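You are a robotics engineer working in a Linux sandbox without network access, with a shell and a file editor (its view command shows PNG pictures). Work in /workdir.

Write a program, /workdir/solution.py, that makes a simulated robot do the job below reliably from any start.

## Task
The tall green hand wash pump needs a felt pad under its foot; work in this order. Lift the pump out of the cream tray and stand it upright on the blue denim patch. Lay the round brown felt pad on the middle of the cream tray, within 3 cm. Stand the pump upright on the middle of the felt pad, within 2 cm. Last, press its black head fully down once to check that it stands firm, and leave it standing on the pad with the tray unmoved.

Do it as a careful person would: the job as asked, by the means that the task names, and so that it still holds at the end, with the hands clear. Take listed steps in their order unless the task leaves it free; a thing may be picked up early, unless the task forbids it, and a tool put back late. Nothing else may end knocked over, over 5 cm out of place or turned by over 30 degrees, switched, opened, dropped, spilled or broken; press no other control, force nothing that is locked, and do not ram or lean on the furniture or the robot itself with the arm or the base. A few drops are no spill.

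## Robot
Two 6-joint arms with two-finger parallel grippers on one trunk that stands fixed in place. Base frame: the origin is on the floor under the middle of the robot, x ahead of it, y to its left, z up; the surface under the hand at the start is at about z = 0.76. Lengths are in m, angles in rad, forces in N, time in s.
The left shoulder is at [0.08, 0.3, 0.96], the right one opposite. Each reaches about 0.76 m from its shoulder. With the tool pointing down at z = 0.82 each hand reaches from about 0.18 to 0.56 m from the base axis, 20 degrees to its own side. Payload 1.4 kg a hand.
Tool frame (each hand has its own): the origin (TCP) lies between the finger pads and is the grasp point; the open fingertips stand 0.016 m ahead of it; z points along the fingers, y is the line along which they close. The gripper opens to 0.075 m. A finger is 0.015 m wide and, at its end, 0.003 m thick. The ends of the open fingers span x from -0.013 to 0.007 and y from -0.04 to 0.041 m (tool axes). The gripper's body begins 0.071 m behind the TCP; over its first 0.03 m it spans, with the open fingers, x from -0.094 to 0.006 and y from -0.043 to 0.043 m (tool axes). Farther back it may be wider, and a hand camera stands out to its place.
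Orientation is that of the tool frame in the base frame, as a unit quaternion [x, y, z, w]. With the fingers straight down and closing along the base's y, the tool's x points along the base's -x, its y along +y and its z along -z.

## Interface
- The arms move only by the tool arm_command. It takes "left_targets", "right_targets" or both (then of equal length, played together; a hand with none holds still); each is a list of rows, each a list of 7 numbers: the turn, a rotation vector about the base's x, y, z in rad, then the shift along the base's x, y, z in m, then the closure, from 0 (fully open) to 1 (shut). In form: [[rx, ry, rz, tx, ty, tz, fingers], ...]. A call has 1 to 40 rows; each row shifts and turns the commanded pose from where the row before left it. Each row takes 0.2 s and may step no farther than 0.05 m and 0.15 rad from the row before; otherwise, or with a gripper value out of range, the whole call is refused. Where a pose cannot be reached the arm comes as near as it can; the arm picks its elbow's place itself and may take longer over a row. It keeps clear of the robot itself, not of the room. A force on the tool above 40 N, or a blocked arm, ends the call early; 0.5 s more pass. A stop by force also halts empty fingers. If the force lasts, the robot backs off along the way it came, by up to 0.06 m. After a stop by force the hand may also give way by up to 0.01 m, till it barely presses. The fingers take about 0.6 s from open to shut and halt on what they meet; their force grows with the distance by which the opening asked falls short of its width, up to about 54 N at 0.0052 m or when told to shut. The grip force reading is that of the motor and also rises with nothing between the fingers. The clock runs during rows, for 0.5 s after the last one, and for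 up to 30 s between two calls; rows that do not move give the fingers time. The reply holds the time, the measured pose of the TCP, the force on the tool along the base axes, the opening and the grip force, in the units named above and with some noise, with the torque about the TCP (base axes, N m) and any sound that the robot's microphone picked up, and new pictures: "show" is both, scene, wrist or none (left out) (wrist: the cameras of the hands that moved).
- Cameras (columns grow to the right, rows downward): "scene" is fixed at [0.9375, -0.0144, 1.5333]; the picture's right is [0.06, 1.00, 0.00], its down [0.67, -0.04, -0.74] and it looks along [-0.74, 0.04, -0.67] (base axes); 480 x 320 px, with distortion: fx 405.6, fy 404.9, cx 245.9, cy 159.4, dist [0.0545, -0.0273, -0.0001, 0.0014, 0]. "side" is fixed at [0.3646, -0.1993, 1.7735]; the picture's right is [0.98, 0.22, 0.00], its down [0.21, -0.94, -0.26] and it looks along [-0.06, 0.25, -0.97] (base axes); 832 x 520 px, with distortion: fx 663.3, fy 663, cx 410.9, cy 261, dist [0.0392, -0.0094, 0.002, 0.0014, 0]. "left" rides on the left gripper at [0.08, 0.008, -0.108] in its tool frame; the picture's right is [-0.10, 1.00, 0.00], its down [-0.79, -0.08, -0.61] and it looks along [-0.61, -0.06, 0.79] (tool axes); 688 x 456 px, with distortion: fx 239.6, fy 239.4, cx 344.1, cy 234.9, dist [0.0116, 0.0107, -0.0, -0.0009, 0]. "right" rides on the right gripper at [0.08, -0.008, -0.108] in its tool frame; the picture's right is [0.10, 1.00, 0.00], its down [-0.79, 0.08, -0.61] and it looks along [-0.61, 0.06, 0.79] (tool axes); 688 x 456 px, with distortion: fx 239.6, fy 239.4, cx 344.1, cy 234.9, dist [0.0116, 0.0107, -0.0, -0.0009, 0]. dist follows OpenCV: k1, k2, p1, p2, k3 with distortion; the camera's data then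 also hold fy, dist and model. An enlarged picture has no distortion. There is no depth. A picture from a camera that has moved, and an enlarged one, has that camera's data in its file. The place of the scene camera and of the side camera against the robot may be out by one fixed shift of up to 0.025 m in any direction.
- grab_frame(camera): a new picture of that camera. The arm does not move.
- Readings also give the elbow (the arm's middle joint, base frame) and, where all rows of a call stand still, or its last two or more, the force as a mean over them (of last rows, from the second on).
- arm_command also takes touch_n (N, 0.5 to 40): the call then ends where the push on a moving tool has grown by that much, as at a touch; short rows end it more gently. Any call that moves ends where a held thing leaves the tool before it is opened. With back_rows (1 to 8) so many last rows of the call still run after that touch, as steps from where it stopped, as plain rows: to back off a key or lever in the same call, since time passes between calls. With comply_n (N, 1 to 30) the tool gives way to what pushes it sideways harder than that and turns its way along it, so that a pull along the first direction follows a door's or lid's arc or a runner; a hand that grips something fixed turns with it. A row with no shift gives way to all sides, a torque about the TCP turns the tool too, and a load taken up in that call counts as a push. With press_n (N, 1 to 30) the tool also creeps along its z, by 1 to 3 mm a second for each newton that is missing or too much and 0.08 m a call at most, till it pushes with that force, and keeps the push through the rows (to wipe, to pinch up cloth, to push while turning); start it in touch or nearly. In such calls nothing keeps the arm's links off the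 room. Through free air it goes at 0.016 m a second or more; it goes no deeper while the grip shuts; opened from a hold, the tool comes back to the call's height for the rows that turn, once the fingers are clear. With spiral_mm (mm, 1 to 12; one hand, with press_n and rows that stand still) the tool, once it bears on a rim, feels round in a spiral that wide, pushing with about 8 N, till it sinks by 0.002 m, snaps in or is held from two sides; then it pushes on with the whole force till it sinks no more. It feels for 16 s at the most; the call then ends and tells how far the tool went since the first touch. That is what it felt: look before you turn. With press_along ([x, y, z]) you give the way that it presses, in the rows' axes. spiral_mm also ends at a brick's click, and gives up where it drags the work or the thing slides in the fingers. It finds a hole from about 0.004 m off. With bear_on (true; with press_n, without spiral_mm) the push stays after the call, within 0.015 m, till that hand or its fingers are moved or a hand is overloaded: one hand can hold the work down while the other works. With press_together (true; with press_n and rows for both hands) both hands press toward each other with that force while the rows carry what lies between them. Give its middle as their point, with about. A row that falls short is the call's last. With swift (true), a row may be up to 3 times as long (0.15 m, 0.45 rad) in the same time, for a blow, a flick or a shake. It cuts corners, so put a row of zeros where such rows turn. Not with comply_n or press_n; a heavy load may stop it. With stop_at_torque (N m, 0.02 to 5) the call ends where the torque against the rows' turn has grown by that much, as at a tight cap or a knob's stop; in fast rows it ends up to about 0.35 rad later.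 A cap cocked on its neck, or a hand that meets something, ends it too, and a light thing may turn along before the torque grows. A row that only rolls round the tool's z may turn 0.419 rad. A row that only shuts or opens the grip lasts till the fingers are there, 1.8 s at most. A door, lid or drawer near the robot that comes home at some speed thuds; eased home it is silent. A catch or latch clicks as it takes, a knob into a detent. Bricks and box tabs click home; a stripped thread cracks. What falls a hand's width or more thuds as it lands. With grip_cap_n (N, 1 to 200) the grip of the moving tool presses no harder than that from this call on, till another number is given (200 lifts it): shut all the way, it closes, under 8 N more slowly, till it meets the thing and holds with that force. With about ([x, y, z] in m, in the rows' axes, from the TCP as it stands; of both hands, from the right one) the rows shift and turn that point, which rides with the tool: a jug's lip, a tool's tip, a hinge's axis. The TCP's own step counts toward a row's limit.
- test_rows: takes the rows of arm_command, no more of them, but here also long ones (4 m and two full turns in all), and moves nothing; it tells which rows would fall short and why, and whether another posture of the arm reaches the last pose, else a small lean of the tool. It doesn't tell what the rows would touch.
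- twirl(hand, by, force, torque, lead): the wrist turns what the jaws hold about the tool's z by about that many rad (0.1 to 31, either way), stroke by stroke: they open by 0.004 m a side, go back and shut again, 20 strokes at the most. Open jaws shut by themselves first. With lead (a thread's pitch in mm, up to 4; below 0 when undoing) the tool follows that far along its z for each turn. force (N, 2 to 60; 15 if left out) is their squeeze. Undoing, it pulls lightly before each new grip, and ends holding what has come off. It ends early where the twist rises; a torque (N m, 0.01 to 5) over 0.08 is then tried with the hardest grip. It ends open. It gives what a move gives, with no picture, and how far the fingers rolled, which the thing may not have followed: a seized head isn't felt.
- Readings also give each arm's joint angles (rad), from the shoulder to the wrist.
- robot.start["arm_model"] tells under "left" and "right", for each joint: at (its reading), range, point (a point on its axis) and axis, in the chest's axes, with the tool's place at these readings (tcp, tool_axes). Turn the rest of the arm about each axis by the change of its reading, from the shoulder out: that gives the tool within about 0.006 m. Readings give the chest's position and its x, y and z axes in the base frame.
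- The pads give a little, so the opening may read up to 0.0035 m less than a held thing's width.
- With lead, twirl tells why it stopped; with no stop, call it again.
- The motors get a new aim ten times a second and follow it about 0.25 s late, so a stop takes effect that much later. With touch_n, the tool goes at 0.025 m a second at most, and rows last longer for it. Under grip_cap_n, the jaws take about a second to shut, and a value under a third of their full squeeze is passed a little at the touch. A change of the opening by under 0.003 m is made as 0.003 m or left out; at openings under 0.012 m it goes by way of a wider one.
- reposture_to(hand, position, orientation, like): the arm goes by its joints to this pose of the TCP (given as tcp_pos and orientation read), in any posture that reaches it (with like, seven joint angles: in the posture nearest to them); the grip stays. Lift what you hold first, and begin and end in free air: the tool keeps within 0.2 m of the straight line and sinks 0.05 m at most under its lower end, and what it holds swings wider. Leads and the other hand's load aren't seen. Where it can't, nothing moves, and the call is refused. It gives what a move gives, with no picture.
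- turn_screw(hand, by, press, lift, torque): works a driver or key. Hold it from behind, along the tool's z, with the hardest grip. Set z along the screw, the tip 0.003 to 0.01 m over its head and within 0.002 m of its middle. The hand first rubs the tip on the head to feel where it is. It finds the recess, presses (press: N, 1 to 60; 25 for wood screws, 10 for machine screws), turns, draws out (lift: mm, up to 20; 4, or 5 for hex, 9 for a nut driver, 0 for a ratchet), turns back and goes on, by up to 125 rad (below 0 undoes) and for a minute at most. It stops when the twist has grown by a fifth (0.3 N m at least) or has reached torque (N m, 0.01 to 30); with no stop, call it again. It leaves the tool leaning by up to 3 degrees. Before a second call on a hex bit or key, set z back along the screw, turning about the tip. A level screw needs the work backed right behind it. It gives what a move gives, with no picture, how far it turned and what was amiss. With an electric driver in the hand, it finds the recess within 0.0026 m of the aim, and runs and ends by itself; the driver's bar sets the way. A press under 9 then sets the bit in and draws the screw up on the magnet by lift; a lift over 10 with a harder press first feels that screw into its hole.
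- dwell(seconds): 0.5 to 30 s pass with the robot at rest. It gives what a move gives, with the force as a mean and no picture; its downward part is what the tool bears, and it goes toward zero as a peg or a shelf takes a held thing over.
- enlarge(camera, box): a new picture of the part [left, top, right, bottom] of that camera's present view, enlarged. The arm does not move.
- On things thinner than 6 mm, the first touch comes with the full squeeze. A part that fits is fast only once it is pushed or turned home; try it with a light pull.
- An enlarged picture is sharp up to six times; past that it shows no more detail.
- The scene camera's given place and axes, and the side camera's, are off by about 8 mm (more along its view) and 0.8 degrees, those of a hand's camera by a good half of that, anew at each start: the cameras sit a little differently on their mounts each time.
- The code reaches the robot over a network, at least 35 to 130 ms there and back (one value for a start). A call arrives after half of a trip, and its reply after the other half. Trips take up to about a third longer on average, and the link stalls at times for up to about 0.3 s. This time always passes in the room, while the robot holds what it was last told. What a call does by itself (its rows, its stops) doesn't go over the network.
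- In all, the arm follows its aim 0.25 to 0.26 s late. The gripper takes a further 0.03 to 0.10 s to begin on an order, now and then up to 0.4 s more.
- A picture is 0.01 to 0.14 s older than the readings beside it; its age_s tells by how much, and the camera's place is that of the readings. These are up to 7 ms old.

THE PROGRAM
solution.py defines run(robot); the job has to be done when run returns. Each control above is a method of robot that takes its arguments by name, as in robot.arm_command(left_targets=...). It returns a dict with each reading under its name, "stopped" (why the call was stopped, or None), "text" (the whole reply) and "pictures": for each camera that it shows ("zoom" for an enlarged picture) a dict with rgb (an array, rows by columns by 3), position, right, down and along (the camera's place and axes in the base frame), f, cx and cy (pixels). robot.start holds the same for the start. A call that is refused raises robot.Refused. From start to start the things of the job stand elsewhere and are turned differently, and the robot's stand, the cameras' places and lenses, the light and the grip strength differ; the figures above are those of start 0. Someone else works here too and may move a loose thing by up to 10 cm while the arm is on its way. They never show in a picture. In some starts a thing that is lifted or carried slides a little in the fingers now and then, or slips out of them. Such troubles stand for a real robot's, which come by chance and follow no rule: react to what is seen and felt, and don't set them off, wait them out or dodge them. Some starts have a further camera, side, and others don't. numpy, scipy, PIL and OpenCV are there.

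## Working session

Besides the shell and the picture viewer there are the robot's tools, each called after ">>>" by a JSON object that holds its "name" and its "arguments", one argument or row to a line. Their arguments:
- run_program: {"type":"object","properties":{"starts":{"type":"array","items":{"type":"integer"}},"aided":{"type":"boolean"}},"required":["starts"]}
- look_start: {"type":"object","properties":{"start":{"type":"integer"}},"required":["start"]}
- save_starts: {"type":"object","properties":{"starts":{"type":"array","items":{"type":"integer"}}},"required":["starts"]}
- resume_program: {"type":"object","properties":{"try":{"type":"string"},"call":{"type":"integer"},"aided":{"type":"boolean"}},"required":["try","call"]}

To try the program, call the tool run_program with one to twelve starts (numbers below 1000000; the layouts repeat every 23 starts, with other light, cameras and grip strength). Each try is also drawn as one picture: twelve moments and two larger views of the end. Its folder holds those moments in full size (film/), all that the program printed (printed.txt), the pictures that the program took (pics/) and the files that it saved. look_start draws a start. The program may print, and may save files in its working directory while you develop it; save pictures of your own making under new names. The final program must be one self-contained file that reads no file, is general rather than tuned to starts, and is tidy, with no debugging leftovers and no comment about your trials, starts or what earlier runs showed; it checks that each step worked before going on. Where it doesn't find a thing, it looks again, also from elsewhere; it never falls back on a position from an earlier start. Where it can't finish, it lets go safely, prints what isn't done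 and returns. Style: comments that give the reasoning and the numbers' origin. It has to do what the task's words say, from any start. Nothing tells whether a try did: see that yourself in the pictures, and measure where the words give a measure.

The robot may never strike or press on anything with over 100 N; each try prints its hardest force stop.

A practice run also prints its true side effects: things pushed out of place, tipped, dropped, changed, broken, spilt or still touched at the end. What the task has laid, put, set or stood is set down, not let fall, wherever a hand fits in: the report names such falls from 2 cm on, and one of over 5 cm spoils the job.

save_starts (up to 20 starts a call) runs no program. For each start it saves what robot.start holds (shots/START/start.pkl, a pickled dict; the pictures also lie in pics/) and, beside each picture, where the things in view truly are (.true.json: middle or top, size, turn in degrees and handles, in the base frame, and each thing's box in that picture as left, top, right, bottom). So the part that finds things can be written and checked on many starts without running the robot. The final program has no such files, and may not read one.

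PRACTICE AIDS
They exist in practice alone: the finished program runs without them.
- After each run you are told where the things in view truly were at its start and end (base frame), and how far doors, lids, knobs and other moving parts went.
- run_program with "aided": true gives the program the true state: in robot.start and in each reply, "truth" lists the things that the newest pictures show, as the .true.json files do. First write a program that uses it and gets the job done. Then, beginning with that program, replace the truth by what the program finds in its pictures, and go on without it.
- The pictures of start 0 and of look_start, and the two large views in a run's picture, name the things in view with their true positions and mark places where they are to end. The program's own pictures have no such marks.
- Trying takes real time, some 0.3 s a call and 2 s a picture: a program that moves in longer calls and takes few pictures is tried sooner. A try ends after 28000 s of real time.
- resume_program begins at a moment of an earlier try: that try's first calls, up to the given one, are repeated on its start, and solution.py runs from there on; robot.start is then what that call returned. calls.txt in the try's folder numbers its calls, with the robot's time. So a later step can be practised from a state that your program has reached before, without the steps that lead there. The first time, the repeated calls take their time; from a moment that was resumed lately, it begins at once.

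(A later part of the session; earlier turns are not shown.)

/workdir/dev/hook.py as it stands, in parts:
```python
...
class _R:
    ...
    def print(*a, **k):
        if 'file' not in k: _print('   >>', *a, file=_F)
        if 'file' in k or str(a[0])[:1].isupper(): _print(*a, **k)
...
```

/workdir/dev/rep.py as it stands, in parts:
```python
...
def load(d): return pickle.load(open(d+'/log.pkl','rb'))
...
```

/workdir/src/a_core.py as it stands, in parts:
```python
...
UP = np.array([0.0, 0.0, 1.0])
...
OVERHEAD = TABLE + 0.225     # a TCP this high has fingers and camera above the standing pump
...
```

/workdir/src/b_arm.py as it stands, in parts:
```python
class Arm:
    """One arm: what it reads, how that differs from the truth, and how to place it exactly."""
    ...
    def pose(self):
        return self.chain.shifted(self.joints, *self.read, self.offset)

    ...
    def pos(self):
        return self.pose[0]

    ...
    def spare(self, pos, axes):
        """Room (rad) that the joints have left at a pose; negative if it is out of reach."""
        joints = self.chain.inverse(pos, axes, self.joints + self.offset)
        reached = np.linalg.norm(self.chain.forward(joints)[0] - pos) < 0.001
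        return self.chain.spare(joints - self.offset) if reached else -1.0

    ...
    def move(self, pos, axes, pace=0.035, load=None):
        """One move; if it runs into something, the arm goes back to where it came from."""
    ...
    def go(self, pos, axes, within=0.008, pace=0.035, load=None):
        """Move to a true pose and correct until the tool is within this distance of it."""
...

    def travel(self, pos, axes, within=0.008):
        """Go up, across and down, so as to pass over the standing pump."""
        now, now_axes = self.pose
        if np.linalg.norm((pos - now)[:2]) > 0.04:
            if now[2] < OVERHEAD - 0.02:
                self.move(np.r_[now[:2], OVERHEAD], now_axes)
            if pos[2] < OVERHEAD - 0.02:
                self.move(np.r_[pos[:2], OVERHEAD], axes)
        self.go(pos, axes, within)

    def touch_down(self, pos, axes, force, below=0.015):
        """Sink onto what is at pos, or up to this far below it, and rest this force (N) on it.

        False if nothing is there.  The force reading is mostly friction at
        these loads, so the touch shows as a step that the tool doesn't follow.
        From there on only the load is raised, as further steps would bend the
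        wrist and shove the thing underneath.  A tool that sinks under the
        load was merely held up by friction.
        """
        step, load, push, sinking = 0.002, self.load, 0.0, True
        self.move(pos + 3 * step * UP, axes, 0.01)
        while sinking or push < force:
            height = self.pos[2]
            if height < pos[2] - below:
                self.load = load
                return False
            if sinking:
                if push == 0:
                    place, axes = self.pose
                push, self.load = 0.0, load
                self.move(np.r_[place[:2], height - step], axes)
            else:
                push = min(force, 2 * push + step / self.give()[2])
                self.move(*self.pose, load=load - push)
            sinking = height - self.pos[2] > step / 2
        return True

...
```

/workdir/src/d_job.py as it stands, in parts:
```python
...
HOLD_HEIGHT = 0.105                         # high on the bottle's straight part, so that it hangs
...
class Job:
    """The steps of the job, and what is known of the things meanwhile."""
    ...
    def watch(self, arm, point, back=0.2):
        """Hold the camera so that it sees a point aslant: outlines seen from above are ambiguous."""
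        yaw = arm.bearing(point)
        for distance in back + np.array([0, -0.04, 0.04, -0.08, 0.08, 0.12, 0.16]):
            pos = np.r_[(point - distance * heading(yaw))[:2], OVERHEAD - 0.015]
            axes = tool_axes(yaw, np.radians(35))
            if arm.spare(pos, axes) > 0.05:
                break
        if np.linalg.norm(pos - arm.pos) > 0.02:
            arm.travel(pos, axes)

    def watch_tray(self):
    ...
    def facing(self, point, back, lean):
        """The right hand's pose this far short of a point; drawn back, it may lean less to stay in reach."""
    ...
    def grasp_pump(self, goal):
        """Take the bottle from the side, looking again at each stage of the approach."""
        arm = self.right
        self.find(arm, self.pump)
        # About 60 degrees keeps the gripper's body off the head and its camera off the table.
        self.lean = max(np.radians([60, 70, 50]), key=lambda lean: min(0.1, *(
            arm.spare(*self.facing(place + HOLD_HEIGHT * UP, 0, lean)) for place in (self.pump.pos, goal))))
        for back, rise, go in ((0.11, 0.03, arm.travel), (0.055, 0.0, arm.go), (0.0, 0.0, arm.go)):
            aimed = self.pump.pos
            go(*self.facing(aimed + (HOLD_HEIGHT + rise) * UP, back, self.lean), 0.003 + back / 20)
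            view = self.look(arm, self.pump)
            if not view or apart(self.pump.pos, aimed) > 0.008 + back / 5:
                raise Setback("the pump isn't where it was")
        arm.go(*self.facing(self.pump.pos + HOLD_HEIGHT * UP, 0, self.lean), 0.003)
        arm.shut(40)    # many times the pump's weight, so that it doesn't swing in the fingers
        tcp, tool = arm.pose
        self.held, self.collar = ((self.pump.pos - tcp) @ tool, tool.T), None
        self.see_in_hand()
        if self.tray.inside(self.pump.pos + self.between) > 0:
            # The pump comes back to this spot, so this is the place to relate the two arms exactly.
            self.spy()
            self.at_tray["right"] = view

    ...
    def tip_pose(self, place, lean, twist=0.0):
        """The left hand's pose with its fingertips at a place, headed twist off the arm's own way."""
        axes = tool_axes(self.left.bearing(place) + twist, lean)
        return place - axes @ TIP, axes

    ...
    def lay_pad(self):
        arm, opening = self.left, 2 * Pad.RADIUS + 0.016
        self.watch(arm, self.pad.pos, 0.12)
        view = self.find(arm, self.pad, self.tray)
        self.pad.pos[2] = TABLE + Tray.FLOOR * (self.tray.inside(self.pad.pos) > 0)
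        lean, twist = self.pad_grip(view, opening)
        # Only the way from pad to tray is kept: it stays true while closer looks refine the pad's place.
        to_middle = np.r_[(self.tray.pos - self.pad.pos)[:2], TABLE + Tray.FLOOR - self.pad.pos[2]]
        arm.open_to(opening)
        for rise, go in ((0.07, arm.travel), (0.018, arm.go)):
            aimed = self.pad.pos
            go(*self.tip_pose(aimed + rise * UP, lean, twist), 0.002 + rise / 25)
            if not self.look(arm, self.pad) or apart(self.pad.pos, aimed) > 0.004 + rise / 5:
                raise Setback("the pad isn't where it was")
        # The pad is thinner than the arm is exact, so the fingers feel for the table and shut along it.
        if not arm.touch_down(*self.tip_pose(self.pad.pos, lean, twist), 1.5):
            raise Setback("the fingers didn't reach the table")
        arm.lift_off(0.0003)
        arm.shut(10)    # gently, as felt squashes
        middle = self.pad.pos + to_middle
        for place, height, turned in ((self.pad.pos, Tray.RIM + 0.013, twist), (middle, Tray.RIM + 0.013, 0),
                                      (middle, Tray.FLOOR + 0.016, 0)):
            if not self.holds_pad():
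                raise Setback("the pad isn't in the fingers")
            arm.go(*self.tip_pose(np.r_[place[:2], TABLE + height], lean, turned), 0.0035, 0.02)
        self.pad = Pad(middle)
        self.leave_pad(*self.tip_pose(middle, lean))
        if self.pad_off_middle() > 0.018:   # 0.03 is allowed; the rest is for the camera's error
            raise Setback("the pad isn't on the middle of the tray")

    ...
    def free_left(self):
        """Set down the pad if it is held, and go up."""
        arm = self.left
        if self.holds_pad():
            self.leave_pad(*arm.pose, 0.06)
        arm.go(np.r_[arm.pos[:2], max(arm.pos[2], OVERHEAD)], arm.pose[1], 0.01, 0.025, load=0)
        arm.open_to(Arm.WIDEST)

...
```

View /workdir/runs/018_start18/film.png

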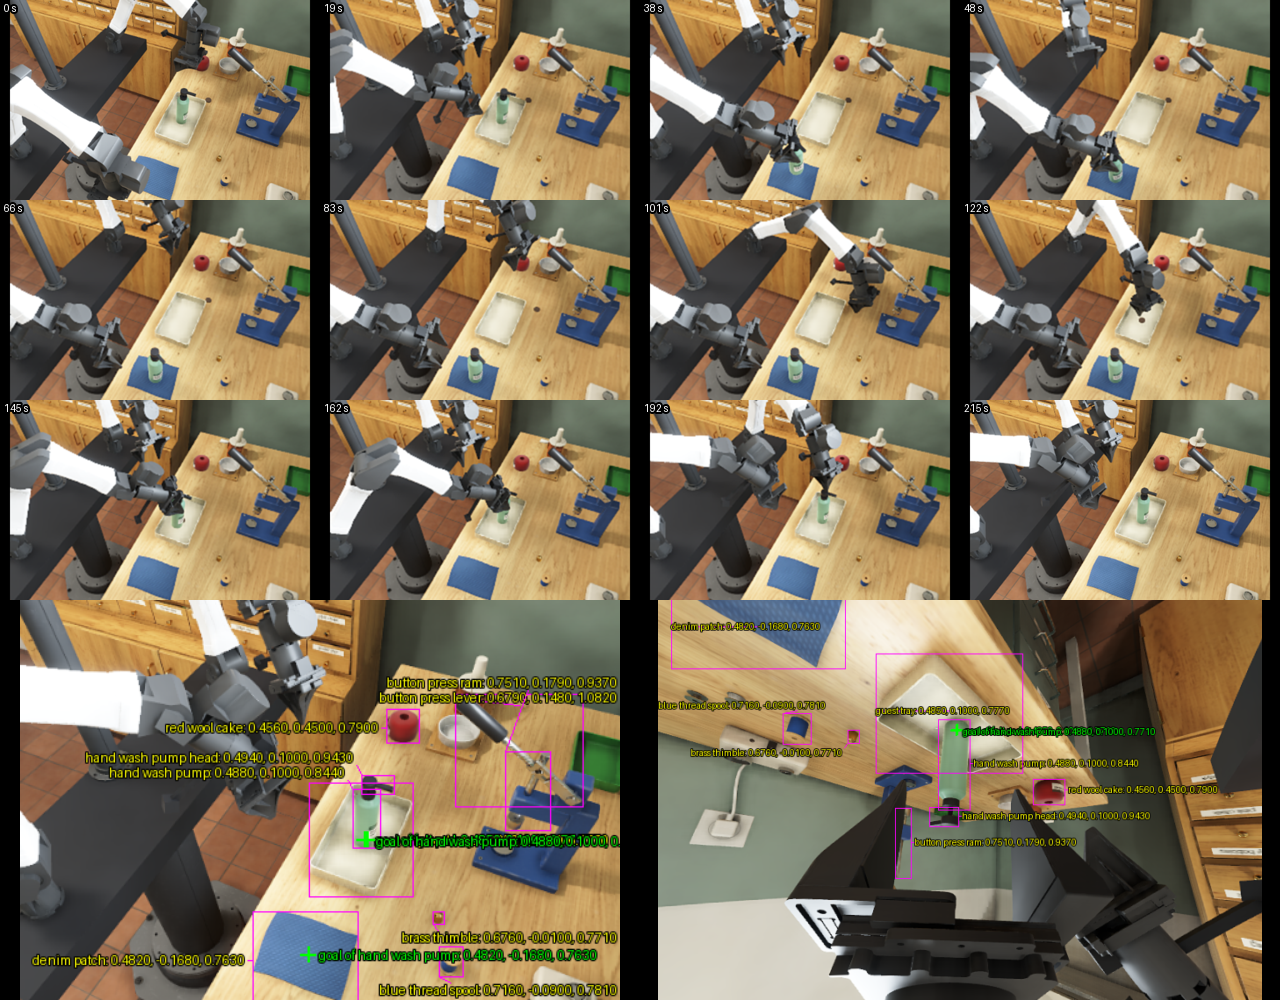

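```bash
cd /workdir; python3 - <<'E'
p='/workdir/src/b_arm.py'; s=open(p).read()
a=s.index('    def travel('); b=s.index('    def touch_down')
s=s[:a]+'''    def travel(self, pos, axes, pump, within=0.008):
        """Go to a pose, by way of overhead if the pump's place is near the straight way.

        Otherwise the hand stays low, clear of whatever overhangs the table.
        """
        now, now_axes = self.pose
        near = np.linalg.norm((np.linspace(now, pos, 10) - pump)[:, :2], axis=1).min() < 0.2
        if near and np.linalg.norm((pos - now)[:2]) > 0.04:
            if now[2] < OVERHEAD - 0.02:
                self.move(np.r_[now[:2], OVERHEAD], now_axes)
            if pos[2] < OVERHEAD - 0.02:
                self.move(np.r_[pos[:2], OVERHEAD], axes)
        self.go(pos, axes, within)

'''+s[b:]
open(p,'w').write(s)
p='/workdir/src/d_job.py'; s=open(p).read()
s=s.replace("            arm.travel(pos, axes)\n","            arm.travel(pos, axes, self.pump.pos)\n")
s=s.replace('''        for back, rise, go in ((0.11, 0.03, arm.travel), (0.055, 0.0, arm.go), (0.0, 0.0, arm.go)):
            aimed = self.pump.pos
            go(*self.facing(''','''        for back, rise in ((0.11, 0.03), (0.055, 0.0), (0.0, 0.0)):
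            aimed = self.pump.pos
            go(*self.facing(''')
s=s.replace('''            go(*self.facing(aimed + (HOLD_HEIGHT + rise) * UP, back, self.lean), 0.003 + back / 20)
''','''            pose = self.facing(aimed + (HOLD_HEIGHT + rise) * UP, back, self.lean)
            arm.travel(*pose, aimed) if rise else arm.go(*pose, 0.003 + back / 20)
''')
s=s.replace('''        for rise, go in ((0.07, arm.travel), (0.018, arm.go)):
            aimed = self.pad.pos
            go(*self.tip_pose(aimed + rise * UP, lean, twist), 0.002 + rise / 25)
''','''        for rise in (0.07, 0.018):
            aimed = self.pad.pos
            arm.travel(*self.tip_pose(aimed + rise * UP, lean, twist), self.pump.pos, 0.002 + rise / 25)
''')
s=s.replace('''            arm.travel(*pose, aimed) if rise else arm.go(*pose, 0.003 + back / 20)
''','''            if rise:
                arm.travel(*pose, aimed)
            else:
                arm.go(*pose, 0.003 + back / 20)
''')
s=s.replace('''        arm.go(np.r_[arm.pos[:2], max(arm.pos[2], OVERHEAD)], arm.pose[1], 0.01, 0.025, load=0)
''','''        pos, axes = arm.pose
        arm.go(pos + np.clip(OVERHEAD - pos[2], 0, 0.06) * UP, axes, 0.01, 0.025, load=0)
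''')
s=s.replace('"""Set down the pad if it is held, and go up."""','"""Set down the pad if it is held, and lift the fingers clear."""')
open(p,'w').write(s)
E
./build.sh; cat > dev/t3.py <<'E'
exec(open('/workdir/dev/rep.py').read()); exec(open('/workdir/src/d_job.py').read())
D=load('runs/018_start18')
class R: start=D['start']
job=Job.__new__(Job); job.left,job.right=Arm(R,'left'),Arm(R,'right')
arm=job.right
print('pump: lean, spare at grasp/0.055/0.11 (lean used)')
for y in (0.2,0.1,0,-0.1,-0.2,-0.3,-0.38):
    row=[]
    for x in (0.33,0.37,0.41,0.5,0.6,0.64):
        p=np.array([x,y,.764]); goal=np.array([0.435 if x<.45 else .535,0.0 if x<.45 else .1,.764])
        lean=max(np.radians([60,70,50]),key=lambda l:min(0.1,*(arm.spare(*job.facing(q+.105*UP,0,l)) for q in (p,goal))))
        sp=[arm.spare(*job.facing(p+(.105+r)*UP,b,lean)) for b,r in ((0,0),(0,.05),(.055,0),(.11,.03))]
        row.append('%2.0f:'%np.degrees(lean)+' '.join('%5.2f'%s for s in sp))
    print('%5.2f'%y,' | '.join(row))
arm=job.left
print('pad: best spare over leans at twist 0, +80, -80')
for y in (0.05,0.15,0.25,0.35,0.45):
    row=[]
    for x in (0.3,0.34,0.4,0.5,0.6,0.65,0.7):
        p=np.array([x,y,.76]); out=[]
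        for tw in (0,1.4,-1.4):
            out.append(max(min(arm.spare(*job.tip_pose(p+h*UP,l,tw)) for h in (0,.07)) for l in np.radians([25,35,45])))
        row.append(' '.join('%5.2f'%s for s in out))
    print('%5.2f'%y,' | '.join(row))
E
python3 dev/t3.py
```

```text
1255 lines
pump: lean, spare at grasp/0.055/0.11 (lean used)
 0.20 60: 1.11  1.12  0.83  0.62 | 60: 1.08  1.01  0.93  0.71 | 60: 0.95  0.88  1.04  0.81 | 60: 0.54  0.45  0.94  1.08 | 70: 0.04 -0.10  0.65  1.01 | 60:-1.00 -1.00 -1.00  0.58
 0.10 60: 0.69  0.76  0.45  0.28 | 60: 0.79  0.87  0.55  0.37 | 60: 0.92  0.99  0.66  0.47 | 60: 1.04  0.97  0.96  0.73 | 60: 0.49  0.39  0.91  1.11 | 70: 0.45  0.38  0.88  1.02
 0.00 60: 0.35  0.44  0.14  0.03 | 60: 0.46  0.55  0.24  0.11 | 60: 0.59  0.67  0.36  0.21 | 60: 0.92  0.99  0.66  0.47 | 60: 0.90  0.83  1.08  0.84 | 60: 0.65  0.57  1.02  1.01
-0.10 50: 0.26  0.39  0.08  0.05 | 60: 0.21  0.32  0.01  0.11 | 60: 0.35  0.44  0.14  0.03 | 60: 0.69  0.76  0.45  0.29 | 60: 1.15  1.08  0.86  0.65 | 60: 0.93  0.86  1.05  0.82
-0.20 50: 0.10  0.25  0.12  0.01 | 50: 0.22  0.36  0.05  0.04 | 60: 0.19  0.30  0.17  0.10 | 60: 0.55  0.63  0.32  0.17 | 60: 1.01  1.07  0.74  0.54 | 60: 1.08  1.01  0.93  0.71
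-0.30 50: 0.05  0.21  0.08  0.02 | 50: 0.17  0.31  0.01  0.02 | 60: 0.14  0.25  0.12  0.08 | 60: 0.50  0.58  0.28  0.14 | 60: 0.96  1.03  0.70  0.50 | 60: 1.13  1.06  0.88  0.67
-0.38 50: 0.08  0.23  0.10  0.01 | 50: 0.20  0.34  0.03  0.03 | 60: 0.18  0.28  0.15  0.09 | 60: 0.53  0.61  0.30  0.16 | 60: 0.99  1.06  0.72  0.53 | 60: 1.10  1.03  0.91  0.69
pad: best spare over leans at twist 0, +80, -80
 0.05  0.60  0.57  0.57 |  0.73  0.58  0.58 |  0.96  0.58  0.58 |  1.06  0.26  0.26 |  0.78 -1.00 -1.00 |  0.39 -1.00 -1.00 | -1.00 -1.00 -1.00
 0.15  0.33  0.54  0.54 |  0.47  0.56  0.56 |  0.71  0.57  0.57 |  1.02  0.47  0.47 |  1.00 -1.00 -1.00 |  0.68 -1.00 -1.00 |  0.20 -1.00 -1.00
 0.25  0.18  0.43  0.43 |  0.34  0.54  0.54 |  0.59  0.57  0.57 |  1.07  0.53  0.53 |  1.11 -1.00 -1.00 |  0.80 -1.00 -1.00 |  0.38 -1.00 -1.00
 0.35  0.18  0.43  0.43 |  0.34  0.54  0.54 |  0.59  0.57  0.57 |  1.07  0.53  0.53 |  1.11 -1.00 -1.00 |  0.80 -1.00 -1.00 |  0.38 -1.00 -1.00
 0.45  0.33  0.54  0.54 |  0.47  0.56  0.56 |  0.71  0.57  0.57 |  1.02  0.47  0.47 |  1.00 -1.00 -1.00 |  0.67 -1.00 -1.00 |  0.19 -1.00 -1.00
```

>>> {"name": "run_program", "arguments": {
  "starts": [20,21,1001,1002,1003,1004,1005,1006],
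  "aided": true
}}

```text
start 20: the program ran to its end; ended at 228 s after 194 calls; force stops 0; side effects: none; picture: runs/019_start20/film.png
truly, at the start (base frame, m): hand wash pump middle [0.485, 0.05, 0.84], turned 90.0 degrees; denim patch middle [0.482, -0.218, 0.763], its own corners [[0.569, -0.27, 0.763], [0.555, -0.153, 0.765], [0.398, -0.168, 0.763], [0.412, -0.285, 0.763]], 100% lying open; felt pad middle [0.422, 0.261, 0.762], turned -99.0 degrees; guest tray middle [0.485, 0.05, 0.777], turned 90.0 degrees; hand wash pump head middle [0.492, 0.05, 0.939], slid to -0.0 (shut 0.0, open 0.013); red wool cake middle [0.456, 0.4, 0.79], turned -90.0 degrees; sewing machine sew key middle [0.636, -0.398, 0.925], slid to -0.0 (shut 0.0, open 0.002); sewing machine foot lifter middle [0.676, -0.353, 0.943], turned to 40.0 degrees (shut 0.0, open 40.0); wool winder crank middle [0.529, 0.56, 0.829], turned to 0.0 degrees (shut 0.0, open 180.0); wool winder spindle middle [0.586, 0.56, 0.873], turned to 0.0 degrees (shut 0.0, open 90.0); white bobbin middle [0.736, -0.22, 0.766], turned 90.0 degrees; blue thread spool middle [0.716, -0.14, 0.781], turned 90.0 degrees; sewing machine middle [0.676, -0.53, 0.899], turned -90.0 degrees; brass thimble middle [0.676, -0.06, 0.771], turned 90.0 degrees; button press lever middle [0.679, 0.098, 1.082], turned to 0.0 degrees (shut 0.0, open 66.0); button press ram middle [0.751, 0.129, 0.937], slid to 0.0 (shut 0.0, open 0.076)
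truly, at the end (base frame, m): hand wash pump middle [0.484, 0.051, 0.844], turned 90.0 degrees; denim patch middle [0.482, -0.218, 0.763], its own corners [[0.569, -0.27, 0.763], [0.555, -0.153, 0.765], [0.398, -0.168, 0.763], [0.412, -0.285, 0.763]], 100% lying open; felt pad middle [0.488, 0.051, 0.766], turned -139.0 degrees; guest tray middle [0.485, 0.05, 0.777], turned 90.0 degrees; hand wash pump head middle [0.49, 0.051, 0.943], slid to -0.0 (shut 0.0, open 0.013); red wool cake middle [0.456, 0.4, 0.79], turned -90.0 degrees; button press lever middle [0.679, 0.098, 1.082], turned to 0.0 degrees (shut 0.0, open 66.0); brass thimble middle [0.676, -0.06, 0.771], turned 90.0 degrees; blue thread spool middle [0.716, -0.14, 0.781], turned 90.0 degrees; sewing machine foot lifter middle [0.676, -0.353, 0.943], turned to 40.0 degrees (shut 0.0, open 40.0); sewing machine sew key middle [0.636, -0.398, 0.925], slid to -0.0 (shut 0.0, open 0.002); button press ram middle [0.751, 0.129, 0.937], slid to 0.0 (shut 0.0, open 0.076)
truly, parts that move: hand wash pump head slides from 0 (shut) to 13 (open) mm: -0 at the start, -0 to 13 on the way, -0 at the end; sewing machine sew key slides from 0 (shut) to 2 (open) mm: -0 at the start, -0 to -0 on the way, -0 at the end; sewing machine foot lifter turns from 0 (shut) to 40 (open) degrees: 40 at the start, 40 to 40 on the way, 40 at the end; wool winder crank turns from 0 (shut) to 180 (open) degrees: 0 at the start, 0 to 0 on the way, 0 at the end; wool winder spindle turns from 0 (shut) to 90 (open) degrees: 0 at the start, 0 to 0 on the way, 0 at the end; button press lever turns from 0 (shut) to 66 (open) degrees: 0 at the start, 0 to 0 on the way, 0 at the end; button press ram slides from 0 (shut) to 76 (open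) mm: 0 at the start, 0 to 0 on the way, 0 at the end; sewing machine switch turns from -7 (shut) to 7 (open) degrees: -7 at the start, -7 to -7 on the way, -7 at the end
Setback: the pad isn't in the fingers.
Finished.
calls 194 pics 54 time 228.0

start 21: the program ran to its end; ended at 191 s after 164 calls; force stops 0; side effects: none; picture: runs/019_start21/film.png
truly, at the start (base frame, m): hand wash pump middle [0.535, 0.05, 0.84], turned 90.0 degrees; denim patch middle [0.532, -0.218, 0.763], its own corners [[0.619, -0.27, 0.763], [0.605, -0.153, 0.765], [0.448, -0.168, 0.763], [0.462, -0.285, 0.763]], 100% lying open; felt pad middle [0.495, 0.248, 0.762], turned -22.0 degrees; guest tray middle [0.535, 0.05, 0.777], turned 90.0 degrees; hand wash pump head middle [0.542, 0.05, 0.939], slid to -0.0 (shut 0.0, open 0.013); red wool cake middle [0.506, 0.4, 0.79], turned -90.0 degrees; sewing machine sew key middle [0.686, -0.398, 0.925], slid to -0.0 (shut 0.0, open 0.002); wool winder crank middle [0.579, 0.56, 0.829], turned to 0.0 degrees (shut 0.0, open 180.0); sewing machine foot lifter middle [0.726, -0.353, 0.943], turned to 40.0 degrees (shut 0.0, open 40.0); sewing machine presser foot middle [0.728, -0.398, 0.852], slid to 0.016 (shut 0.0, open 0.016); wool winder spindle middle [0.636, 0.56, 0.873], turned to 0.0 degrees (shut 0.0, open 90.0); white bobbin middle [0.786, -0.22, 0.766], turned 90.0 degrees; blue thread spool middle [0.766, -0.14, 0.781], turned 90.0 degrees; sewing machine middle [0.726, -0.53, 0.899], turned -90.0 degrees; brass thimble middle [0.726, -0.06, 0.771], turned 90.0 degrees; button press lever middle [0.729, 0.098, 1.082], turned to 0.0 degrees (shut 0.0, open 66.0)
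truly, at the end (base frame, m): hand wash pump middle [0.526, 0.054, 0.844], turned 91.0 degrees; denim patch middle [0.532, -0.218, 0.763], its own corners [[0.619, -0.27, 0.763], [0.605, -0.153, 0.765], [0.448, -0.168, 0.763], [0.462, -0.285, 0.763]], 100% lying open; felt pad middle [0.526, 0.055, 0.766], turned -45.0 degrees; guest tray middle [0.535, 0.05, 0.777], turned 90.0 degrees; hand wash pump head middle [0.533, 0.054, 0.943], slid to -0.0 (shut 0.0, open 0.013); red wool cake middle [0.506, 0.4, 0.79], turned -90.0 degrees; button press lever middle [0.729, 0.098, 1.082], turned to 0.0 degrees (shut 0.0, open 66.0); brass thimble middle [0.726, -0.06, 0.771], turned 90.0 degrees; blue thread spool middle [0.766, -0.14, 0.781], turned 90.0 degrees; button press ram middle [0.801, 0.129, 0.937], slid to 0.0 (shut 0.0, open 0.076)
truly, parts that move: hand wash pump head slides from 0 (shut) to 13 (open) mm: -0 at the start, -0 to 13 on the way, -0 at the end; sewing machine sew key slides from 0 (shut) to 2 (open) mm: -0 at the start, -0 to -0 on the way, -0 at the end; wool winder crank turns from 0 (shut) to 180 (open) degrees: 0 at the start, 0 to 0 on the way, 0 at the end; sewing machine foot lifter turns from 0 (shut) to 40 (open) degrees: 40 at the start, 40 to 40 on the way, 40 at the end; sewing machine presser foot slides from 0 (shut) to 16 (open) mm: 16 at the start, 16 to 16 on the way, 16 at the end; wool winder spindle turns from 0 (shut) to 90 (open) degrees: 0 at the start, 0 to 0 on the way, 0 at the end; button press lever turns from 0 (shut) to 66 (open) degrees: 0 at the start, 0 to 0 on the way, 0 at the end; button press ram slides from 0 (shut) to 76 (open) mm: 0 at the start, 0 to 0 on the way, 0 at the end
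Finished.
calls 164 pics 52 time 190.3

start 1001: the program ran to its end; ended at 198 s after 172 calls; force stops 0; side effects: none; picture: runs/019_start1001/film.png
truly, at the start (base frame, m): hand wash pump middle [0.485, 0.05, 0.84], turned 90.0 degrees; denim patch middle [0.482, -0.218, 0.763], its own corners [[0.569, -0.27, 0.763], [0.555, -0.153, 0.765], [0.398, -0.168, 0.763], [0.412, -0.285, 0.763]], 100% lying open; felt pad middle [0.525, 0.229, 0.762], turned -15.0 degrees; guest tray middle [0.485, 0.05, 0.777], turned 90.0 degrees; hand wash pump head middle [0.492, 0.05, 0.939], slid to -0.0 (shut 0.0, open 0.013); red wool cake middle [0.456, 0.4, 0.79], turned -90.0 degrees; sewing machine sew key middle [0.636, -0.398, 0.925], slid to -0.0 (shut 0.0, open 0.002); sewing machine foot lifter middle [0.676, -0.353, 0.943], turned to 40.0 degrees (shut 0.0, open 40.0); wool winder crank middle [0.529, 0.56, 0.829], turned to 0.0 degrees (shut 0.0, open 180.0); sewing machine presser foot middle [0.678, -0.398, 0.852], slid to 0.016 (shut 0.0, open 0.016); wool winder spindle middle [0.586, 0.56, 0.873], turned to 0.0 degrees (shut 0.0, open 90.0); white bobbin middle [0.736, -0.22, 0.766], turned 90.0 degrees; blue thread spool middle [0.716, -0.14, 0.781], turned 90.0 degrees; sewing machine middle [0.676, -0.53, 0.899], turned -90.0 degrees; brass thimble middle [0.676, -0.06, 0.771], turned 90.0 degrees; button press ram middle [0.751, 0.129, 0.937], slid to 0.0 (shut 0.0, open 0.076)
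truly, at the end (base frame, m): hand wash pump middle [0.481, 0.049, 0.844], turned 91.0 degrees; denim patch middle [0.482, -0.218, 0.763], its own corners [[0.569, -0.27, 0.763], [0.555, -0.153, 0.765], [0.398, -0.168, 0.763], [0.412, -0.285, 0.763]], 100% lying open; felt pad middle [0.49, 0.051, 0.766], turned -36.0 degrees; guest tray middle [0.485, 0.05, 0.777], turned 90.0 degrees; hand wash pump head middle [0.488, 0.048, 0.943], slid to -0.0 (shut 0.0, open 0.013); red wool cake middle [0.456, 0.4, 0.79], turned -90.0 degrees; button press lever middle [0.679, 0.098, 1.082], turned to 0.0 degrees (shut 0.0, open 66.0); brass thimble middle [0.676, -0.06, 0.771], turned 90.0 degrees; blue thread spool middle [0.716, -0.14, 0.781], turned 90.0 degrees; button press ram middle [0.751, 0.129, 0.937], slid to 0.0 (shut 0.0, open 0.076); sewing machine foot lifter middle [0.676, -0.353, 0.943], turned to 40.0 degrees (shut 0.0, open 40.0); sewing machine sew key middle [0.636, -0.398, 0.925], slid to -0.0 (shut 0.0, open 0.002)
truly, parts that move: hand wash pump head slides from 0 (shut) to 13 (open) mm: -0 at the start, -0 to 13 on the way, -0 at the end; sewing machine sew key slides from 0 (shut) to 2 (open) mm: -0 at the start, -0 to -0 on the way, -0 at the end; sewing machine foot lifter turns from 0 (shut) to 40 (open) degrees: 40 at the start, 40 to 40 on the way, 40 at the end; wool winder crank turns from 0 (shut) to 180 (open) degrees: 0 at the start, 0 to 0 on the way, 0 at the end; sewing machine presser foot slides from 0 (shut) to 16 (open) mm: 16 at the start, 16 to 16 on the way, 16 at the end; wool winder spindle turns from 0 (shut) to 90 (open) degrees: 0 at the start, 0 to 0 on the way, 0 at the end; button press ram slides from 0 (shut) to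 76 (open) mm: 0 at the start, 0 to 0 on the way, 0 at the end; button press lever turns from 0 (shut) to 66 (open) degrees: 0 at the start, 0 to 0 on the way, 0 at the end
Finished.
calls 172 pics 52 time 197.7

start 1002: the program ran to its end; ended at 232 s after 205 calls; force stops 0; side effects: none; picture: runs/019_start1002/film.png
truly, at the start (base frame, m): hand wash pump middle [0.435, 0.0, 0.84], turned 90.0 degrees; denim patch middle [0.432, -0.268, 0.763], its own corners [[0.519, -0.32, 0.763], [0.505, -0.203, 0.765], [0.348, -0.218, 0.763], [0.362, -0.335, 0.763]], 100% lying open; felt pad middle [0.36, 0.152, 0.762], turned 84.0 degrees; guest tray middle [0.435, 0.0, 0.777], turned 90.0 degrees; hand wash pump head middle [0.442, 0.0, 0.939], slid to -0.0 (shut 0.0, open 0.013); red wool cake middle [0.406, 0.35, 0.79], turned -90.0 degrees; wool winder crank middle [0.479, 0.51, 0.829], turned to 0.0 degrees (shut 0.0, open 180.0); sewing machine sew key middle [0.586, -0.448, 0.925], slid to -0.0 (shut 0.0, open 0.002); wool winder spindle middle [0.536, 0.51, 0.873], turned to 0.0 degrees (shut 0.0, open 90.0); sewing machine foot lifter middle [0.626, -0.403, 0.943], turned to 40.0 degrees (shut 0.0, open 40.0); sewing machine needle bar middle [0.614, -0.448, 0.88], slid to 0.0003 (shut 0.0, open 0.015); sewing machine presser foot middle [0.628, -0.448, 0.852], slid to 0.016 (shut 0.0, open 0.016); blue thread spool middle [0.666, -0.19, 0.781], turned 90.0 degrees; white bobbin middle [0.686, -0.27, 0.766], turned 90.0 degrees; brass thimble middle [0.626, -0.11, 0.771], turned 90.0 degrees; bare steel bobbin middle [0.736, -0.31, 0.766], turned 90.0 degrees
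truly, at the end (base frame, m): hand wash pump middle [0.426, 0.004, 0.844], turned 102.0 degrees; denim patch middle [0.432, -0.268, 0.763], its own corners [[0.519, -0.32, 0.763], [0.505, -0.203, 0.765], [0.348, -0.218, 0.763], [0.362, -0.335, 0.763]], 100% lying open; felt pad middle [0.429, 0.0, 0.766], turned 115.0 degrees; guest tray middle [0.435, 0.0, 0.777], turned 90.0 degrees; hand wash pump head middle [0.432, 0.006, 0.943], slid to -0.0 (shut 0.0, open 0.013); red wool cake middle [0.406, 0.35, 0.79], turned -90.0 degrees; button press lever middle [0.629, 0.048, 1.082], turned to 0.0 degrees (shut 0.0, open 66.0); brass thimble middle [0.626, -0.11, 0.771], turned 90.0 degrees; button press ram middle [0.701, 0.079, 0.937], slid to 0.0 (shut 0.0, open 0.076); blue thread spool middle [0.666, -0.19, 0.781], turned 90.0 degrees
truly, parts that move: hand wash pump head slides from 0 (shut) to 13 (open) mm: -0 at the start, -0 to 13 on the way, -0 at the end; wool winder crank turns from 0 (shut) to 180 (open) degrees: 0 at the start, 0 to 0 on the way, 0 at the end; sewing machine sew key slides from 0 (shut) to 2 (open) mm: -0 at the start, -0 to -0 on the way, -0 at the end; wool winder spindle turns from 0 (shut) to 90 (open) degrees: 0 at the start, 0 to 0 on the way, 0 at the end; sewing machine foot lifter turns from 0 (shut) to 40 (open) degrees: 40 at the start, 40 to 40 on the way, 40 at the end; sewing machine needle bar slides from 0 (shut) to 15 (open) mm: 0.3 at the start, 0.3 to 0.3 on the way, 0.3 at the end; sewing machine presser foot slides from 0 (shut) to 16 (open) mm: 16 at the start, 16 to 16 on the way, 16 at the end; button press lever turns from 0 (shut) to 66 (open) degrees: 0 at the start, 0 to 0 on the way, 0 at the end
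Setback: the right arm was stopped: stopped in row 9 (right hand): the held thing left the tool; the commanded pose is now the measured one.
Finished.
calls 205 pics 58 time 231.2

start 1003: the program ran to its end; ended at 204 s after 171 calls; force stops 0; side effects: none; picture: runs/019_start1003/film.png
truly, at the start (base frame, m): hand wash pump middle [0.485, 0.05, 0.84], turned 90.0 degrees; denim patch middle [0.482, -0.218, 0.763], its own corners [[0.569, -0.27, 0.763], [0.555, -0.153, 0.765], [0.398, -0.168, 0.763], [0.412, -0.285, 0.763]], 100% lying open; felt pad middle [0.462, 0.214, 0.762], turned -153.0 degrees; guest tray middle [0.485, 0.05, 0.777], turned 90.0 degrees; hand wash pump head middle [0.492, 0.05, 0.939], slid to -0.0 (shut 0.0, open 0.013); red wool cake middle [0.456, 0.4, 0.79], turned -90.0 degrees; sewing machine sew key middle [0.636, -0.398, 0.925], slid to -0.0 (shut 0.0, open 0.002); sewing machine foot lifter middle [0.676, -0.353, 0.943], turned to 40.0 degrees (shut 0.0, open 40.0); wool winder crank middle [0.529, 0.56, 0.829], turned to 0.0 degrees (shut 0.0, open 180.0); sewing machine presser foot middle [0.678, -0.398, 0.852], slid to 0.016 (shut 0.0, open 0.016); wool winder spindle middle [0.586, 0.56, 0.873], turned to 0.0 degrees (shut 0.0, open 90.0); white bobbin middle [0.736, -0.22, 0.766], turned 90.0 degrees; blue thread spool middle [0.716, -0.14, 0.781], turned 90.0 degrees; sewing machine middle [0.676, -0.53, 0.899], turned -90.0 degrees; brass thimble middle [0.676, -0.06, 0.771], turned 90.0 degrees; button press ram middle [0.751, 0.129, 0.937], slid to 0.0 (shut 0.0, open 0.076)
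truly, at the end (base frame, m): hand wash pump middle [0.484, 0.048, 0.844], turned 94.0 degrees; denim patch middle [0.482, -0.218, 0.763], its own corners [[0.569, -0.27, 0.763], [0.555, -0.153, 0.765], [0.398, -0.168, 0.763], [0.412, -0.285, 0.763]], 100% lying open; felt pad middle [0.486, 0.05, 0.766], turned 173.0 degrees; guest tray middle [0.485, 0.05, 0.777], turned 90.0 degrees; hand wash pump head middle [0.49, 0.048, 0.943], slid to -0.0 (shut 0.0, open 0.013); red wool cake middle [0.456, 0.4, 0.79], turned -90.0 degrees; button press lever middle [0.679, 0.098, 1.082], turned to 0.0 degrees (shut 0.0, open 66.0); brass thimble middle [0.676, -0.06, 0.771], turned 90.0 degrees; blue thread spool middle [0.716, -0.14, 0.781], turned 90.0 degrees; sewing machine foot lifter middle [0.676, -0.353, 0.943], turned to 40.0 degrees (shut 0.0, open 40.0); sewing machine sew key middle [0.636, -0.398, 0.925], slid to -0.0 (shut 0.0, open 0.002); button press ram middle [0.751, 0.129, 0.937], slid to 0.0 (shut 0.0, open 0.076)
truly, parts that move: hand wash pump head slides from 0 (shut) to 13 (open) mm: -0 at the start, -0 to 13 on the way, -0 at the end; sewing machine sew key slides from 0 (shut) to 2 (open) mm: -0 at the start, -0 to -0 on the way, -0 at the end; sewing machine foot lifter turns from 0 (shut) to 40 (open) degrees: 40 at the start, 40 to 40 on the way, 40 at the end; wool winder crank turns from 0 (shut) to 180 (open) degrees: 0 at the start, 0 to 0 on the way, 0 at the end; sewing machine presser foot slides from 0 (shut) to 16 (open) mm: 16 at the start, 16 to 16 on the way, 16 at the end; wool winder spindle turns from 0 (shut) to 90 (open) degrees: 0 at the start, 0 to 0 on the way, 0 at the end; button press ram slides from 0 (shut) to 76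 (open) mm: 0 at the start, 0 to 0 on the way, 0 at the end; button press lever turns from 0 (shut) to 66 (open) degrees: 0 at the start, 0 to 0 on the way, 0 at the end
Setback: the pad isn't where it was.
Finished.
calls 171 pics 54 time 204.0

start 1004: the program ran to its end; ended at 193 s after 168 calls; force stops 0; side effects: none; picture: runs/019_start1004/film.png
truly, at the start (base frame, m): hand wash pump middle [0.485, 0.05, 0.84], turned 90.0 degrees; denim patch middle [0.482, -0.218, 0.763], its own corners [[0.569, -0.27, 0.763], [0.555, -0.153, 0.765], [0.398, -0.168, 0.763], [0.412, -0.285, 0.763]], 100% lying open; felt pad middle [0.559, 0.216, 0.762], turned -130.0 degrees; guest tray middle [0.485, 0.05, 0.777], turned 90.0 degrees; hand wash pump head middle [0.492, 0.05, 0.939], slid to -0.0 (shut 0.0, open 0.013); red wool cake middle [0.456, 0.4, 0.79], turned -90.0 degrees; sewing machine sew key middle [0.636, -0.398, 0.925], slid to -0.0 (shut 0.0, open 0.002); sewing machine foot lifter middle [0.676, -0.353, 0.943], turned to 40.0 degrees (shut 0.0, open 40.0); wool winder crank middle [0.529, 0.56, 0.829], turned to 0.0 degrees (shut 0.0, open 180.0); sewing machine presser foot middle [0.678, -0.398, 0.852], slid to 0.016 (shut 0.0, open 0.016); wool winder spindle middle [0.586, 0.56, 0.873], turned to 0.0 degrees (shut 0.0, open 90.0); white bobbin middle [0.736, -0.22, 0.766], turned 90.0 degrees; blue thread spool middle [0.716, -0.14, 0.781], turned 90.0 degrees; sewing machine middle [0.676, -0.53, 0.899], turned -90.0 degrees; brass thimble middle [0.676, -0.06, 0.771], turned 90.0 degrees; button press ram middle [0.751, 0.129, 0.937], slid to 0.0 (shut 0.0, open 0.076)
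truly, at the end (base frame, m): hand wash pump middle [0.485, 0.053, 0.844], turned 91.0 degrees; denim patch middle [0.482, -0.218, 0.763], its own corners [[0.569, -0.27, 0.763], [0.555, -0.153, 0.765], [0.398, -0.168, 0.763], [0.412, -0.285, 0.763]], 100% lying open; felt pad middle [0.488, 0.052, 0.766], turned -132.0 degrees; guest tray middle [0.485, 0.05, 0.777], turned 90.0 degrees; hand wash pump head middle [0.491, 0.053, 0.943], slid to -0.0 (shut 0.0, open 0.013); red wool cake middle [0.456, 0.4, 0.79], turned -90.0 degrees; button press lever middle [0.679, 0.098, 1.082], turned to 0.0 degrees (shut 0.0, open 66.0); brass thimble middle [0.676, -0.06, 0.771], turned 90.0 degrees; blue thread spool middle [0.716, -0.14, 0.781], turned 90.0 degrees; button press ram middle [0.751, 0.129, 0.937], slid to 0.0 (shut 0.0, open 0.076); sewing machine foot lifter middle [0.676, -0.353, 0.943], turned to 40.0 degrees (shut 0.0, open 40.0); sewing machine sew key middle [0.636, -0.398, 0.925], slid to -0.0 (shut 0.0, open 0.002)
truly, parts that move: hand wash pump head slides from 0 (shut) to 13 (open) mm: -0 at the start, -0 to 13 on the way, -0 at the end; sewing machine sew key slides from 0 (shut) to 2 (open) mm: -0 at the start, -0 to -0 on the way, -0 at the end; sewing machine foot lifter turns from 0 (shut) to 40 (open) degrees: 40 at the start, 40 to 40 on the way, 40 at the end; wool winder crank turns from 0 (shut) to 180 (open) degrees: 0 at the start, 0 to 0 on the way, 0 at the end; sewing machine presser foot slides from 0 (shut) to 16 (open) mm: 16 at the start, 16 to 16 on the way, 16 at the end; wool winder spindle turns from 0 (shut) to 90 (open) degrees: 0 at the start, 0 to 0 on the way, 0 at the end; button press ram slides from 0 (shut) to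 76 (open) mm: 0 at the start, 0 to 0 on the way, 0 at the end; button press lever turns from 0 (shut) to 66 (open) degrees: 0 at the start, 0 to 0 on the way, 0 at the end
Finished.
calls 168 pics 50 time 193.1

start 1005: the program ran to its end; ended at 193 s after 163 calls; force stops 0; side effects: none; picture: runs/019_start1005/film.png
truly, at the start (base frame, m): hand wash pump middle [0.435, 0.05, 0.84], turned 90.0 degrees; denim patch middle [0.432, -0.218, 0.763], its own corners [[0.519, -0.27, 0.763], [0.505, -0.153, 0.765], [0.348, -0.168, 0.763], [0.362, -0.285, 0.763]], 100% lying open; felt pad middle [0.41, 0.233, 0.762], turned 6.0 degrees; guest tray middle [0.435, 0.05, 0.777], turned 90.0 degrees; hand wash pump head middle [0.442, 0.05, 0.939], slid to -0.0 (shut 0.0, open 0.013); red wool cake middle [0.406, 0.4, 0.79], turned -90.0 degrees; sewing machine sew key middle [0.586, -0.398, 0.925], slid to -0.0 (shut 0.0, open 0.002); sewing machine foot lifter middle [0.626, -0.353, 0.943], turned to 40.0 degrees (shut 0.0, open 40.0); wool winder crank middle [0.479, 0.56, 0.829], turned to 0.0 degrees (shut 0.0, open 180.0); wool winder spindle middle [0.536, 0.56, 0.873], turned to 0.0 degrees (shut 0.0, open 90.0); white bobbin middle [0.686, -0.22, 0.766], turned 90.0 degrees; blue thread spool middle [0.666, -0.14, 0.781], turned 90.0 degrees; sewing machine middle [0.626, -0.53, 0.899], turned -90.0 degrees; brass thimble middle [0.626, -0.06, 0.771], turned 90.0 degrees; button press ram middle [0.701, 0.129, 0.937], slid to 0.0 (shut 0.0, open 0.076); bare steel bobbin middle [0.736, -0.26, 0.766], turned 90.0 degrees
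truly, at the end (base frame, m): hand wash pump middle [0.435, 0.059, 0.844], turned 92.0 degrees; denim patch middle [0.432, -0.218, 0.763], its own corners [[0.519, -0.27, 0.763], [0.505, -0.153, 0.765], [0.348, -0.168, 0.763], [0.362, -0.285, 0.763]], 100% lying open; felt pad middle [0.433, 0.056, 0.766], turned -18.0 degrees; guest tray middle [0.435, 0.05, 0.777], turned 90.0 degrees; hand wash pump head middle [0.443, 0.06, 0.943], slid to -0.0 (shut 0.0, open 0.013); red wool cake middle [0.406, 0.4, 0.79], turned -90.0 degrees; button press lever middle [0.629, 0.098, 1.082], turned to 0.0 degrees (shut 0.0, open 66.0); brass thimble middle [0.626, -0.06, 0.771], turned 90.0 degrees; blue thread spool middle [0.666, -0.14, 0.781], turned 90.0 degrees; button press ram middle [0.701, 0.129, 0.937], slid to 0.0 (shut 0.0, open 0.076); sewing machine foot lifter middle [0.626, -0.353, 0.943], turned to 40.0 degrees (shut 0.0, open 40.0); sewing machine sew key middle [0.586, -0.398, 0.925], slid to -0.0 (shut 0.0, open 0.002)
truly, parts that move: hand wash pump head slides from 0 (shut) to 13 (open) mm: -0 at the start, -0 to 13 on the way, -0 at the end; sewing machine sew key slides from 0 (shut) to 2 (open) mm: -0 at the start, -0 to -0 on the way, -0 at the end; sewing machine foot lifter turns from 0 (shut) to 40 (open) degrees: 40 at the start, 40 to 40 on the way, 40 at the end; wool winder crank turns from 0 (shut) to 180 (open) degrees: 0 at the start, 0 to 0 on the way, 0 at the end; wool winder spindle turns from 0 (shut) to 90 (open) degrees: 0 at the start, 0 to 0 on the way, 0 at the end; button press ram slides from 0 (shut) to 76 (open) mm: 0 at the start, 0 to 0 on the way, 0 at the end; button press lever turns from 0 (shut) to 66 (open) degrees: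 0 at the start, 0 to 0 on the way, 0 at the end; sewing machine switch turns from -7 (shut) to 7 (open) degrees: -7 at the start, -7 to -7 on the way, -7 at the end
Finished.
calls 163 pics 50 time 192.9

start 1006: the program ran to its end; ended at 208 s after 180 calls; force stops 0; side effects: none; picture: runs/019_start1006/film.png
truly, at the start (base frame, m): hand wash pump middle [0.435, 0.05, 0.84], turned 90.0 degrees; denim patch middle [0.432, -0.218, 0.763], its own corners [[0.519, -0.27, 0.763], [0.505, -0.153, 0.765], [0.348, -0.168, 0.763], [0.362, -0.285, 0.763]], 100% lying open; felt pad middle [0.381, 0.285, 0.762], turned 72.0 degrees; guest tray middle [0.435, 0.05, 0.777], turned 90.0 degrees; hand wash pump head middle [0.442, 0.05, 0.939], slid to -0.0 (shut 0.0, open 0.013); red wool cake middle [0.406, 0.4, 0.79], turned -90.0 degrees; sewing machine foot lifter middle [0.626, -0.353, 0.943], turned to 40.0 degrees (shut 0.0, open 40.0); sewing machine presser foot middle [0.628, -0.398, 0.852], slid to 0.016 (shut 0.0, open 0.016); wool winder crank middle [0.479, 0.56, 0.829], turned to 0.0 degrees (shut 0.0, open 180.0); wool winder spindle middle [0.536, 0.56, 0.873], turned to 0.0 degrees (shut 0.0, open 90.0); white bobbin middle [0.686, -0.22, 0.766], turned 90.0 degrees; blue thread spool middle [0.666, -0.14, 0.781], turned 90.0 degrees; sewing machine middle [0.626, -0.53, 0.899], turned -90.0 degrees; brass thimble middle [0.626, -0.06, 0.771], turned 90.0 degrees; button press ram middle [0.701, 0.129, 0.937], slid to 0.0 (shut 0.0, open 0.076); bare steel bobbin middle [0.736, -0.26, 0.766], turned 90.0 degrees
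truly, at the end (base frame, m): hand wash pump middle [0.431, 0.052, 0.844], turned 90.0 degrees; denim patch middle [0.432, -0.218, 0.763], its own corners [[0.519, -0.27, 0.763], [0.505, -0.153, 0.765], [0.348, -0.168, 0.763], [0.362, -0.285, 0.763]], 100% lying open; felt pad middle [0.43, 0.052, 0.766], turned 135.0 degrees; guest tray middle [0.435, 0.05, 0.777], turned 90.0 degrees; hand wash pump head middle [0.438, 0.052, 0.943], slid to -0.0 (shut 0.0, open 0.013); red wool cake middle [0.406, 0.4, 0.79], turned -90.0 degrees; button press lever middle [0.629, 0.098, 1.082], turned to 0.0 degrees (shut 0.0, open 66.0); brass thimble middle [0.626, -0.06, 0.771], turned 90.0 degrees; blue thread spool middle [0.666, -0.14, 0.781], turned 90.0 degrees; sewing machine foot lifter middle [0.626, -0.353, 0.943], turned to 40.0 degrees (shut 0.0, open 40.0); sewing machine sew key middle [0.586, -0.398, 0.925], slid to -0.0 (shut 0.0, open 0.002); button press ram middle [0.701, 0.129, 0.937], slid to 0.0 (shut 0.0, open 0.076)
truly, parts that move: hand wash pump head slides from 0 (shut) to 13 (open) mm: -0 at the start, -0 to 13 on the way, -0 at the end; sewing machine foot lifter turns from 0 (shut) to 40 (open) degrees: 40 at the start, 40 to 40 on the way, 40 at the end; sewing machine presser foot slides from 0 (shut) to 16 (open) mm: 16 at the start, 16 to 16 on the way, 16 at the end; wool winder crank turns from 0 (shut) to 180 (open) degrees: 0 at the start, 0 to 0 on the way, 0 at the end; wool winder spindle turns from 0 (shut) to 90 (open) degrees: 0 at the start, 0 to 0 on the way, 0 at the end; button press ram slides from 0 (shut) to 76 (open) mm: 0 at the start, 0 to 0 on the way, 0 at the end; button press lever turns from 0 (shut) to 66 (open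) degrees: 0 at the start, 0 to 0 on the way, 0 at the end; bobbin winder switch turns from -7 (shut) to 7 (open) degrees: -7 at the start, -7 to -7 on the way, -7 at the end
Setback: the pad isn't where it was.
Finished.
calls 180 pics 56 time 207.6
```

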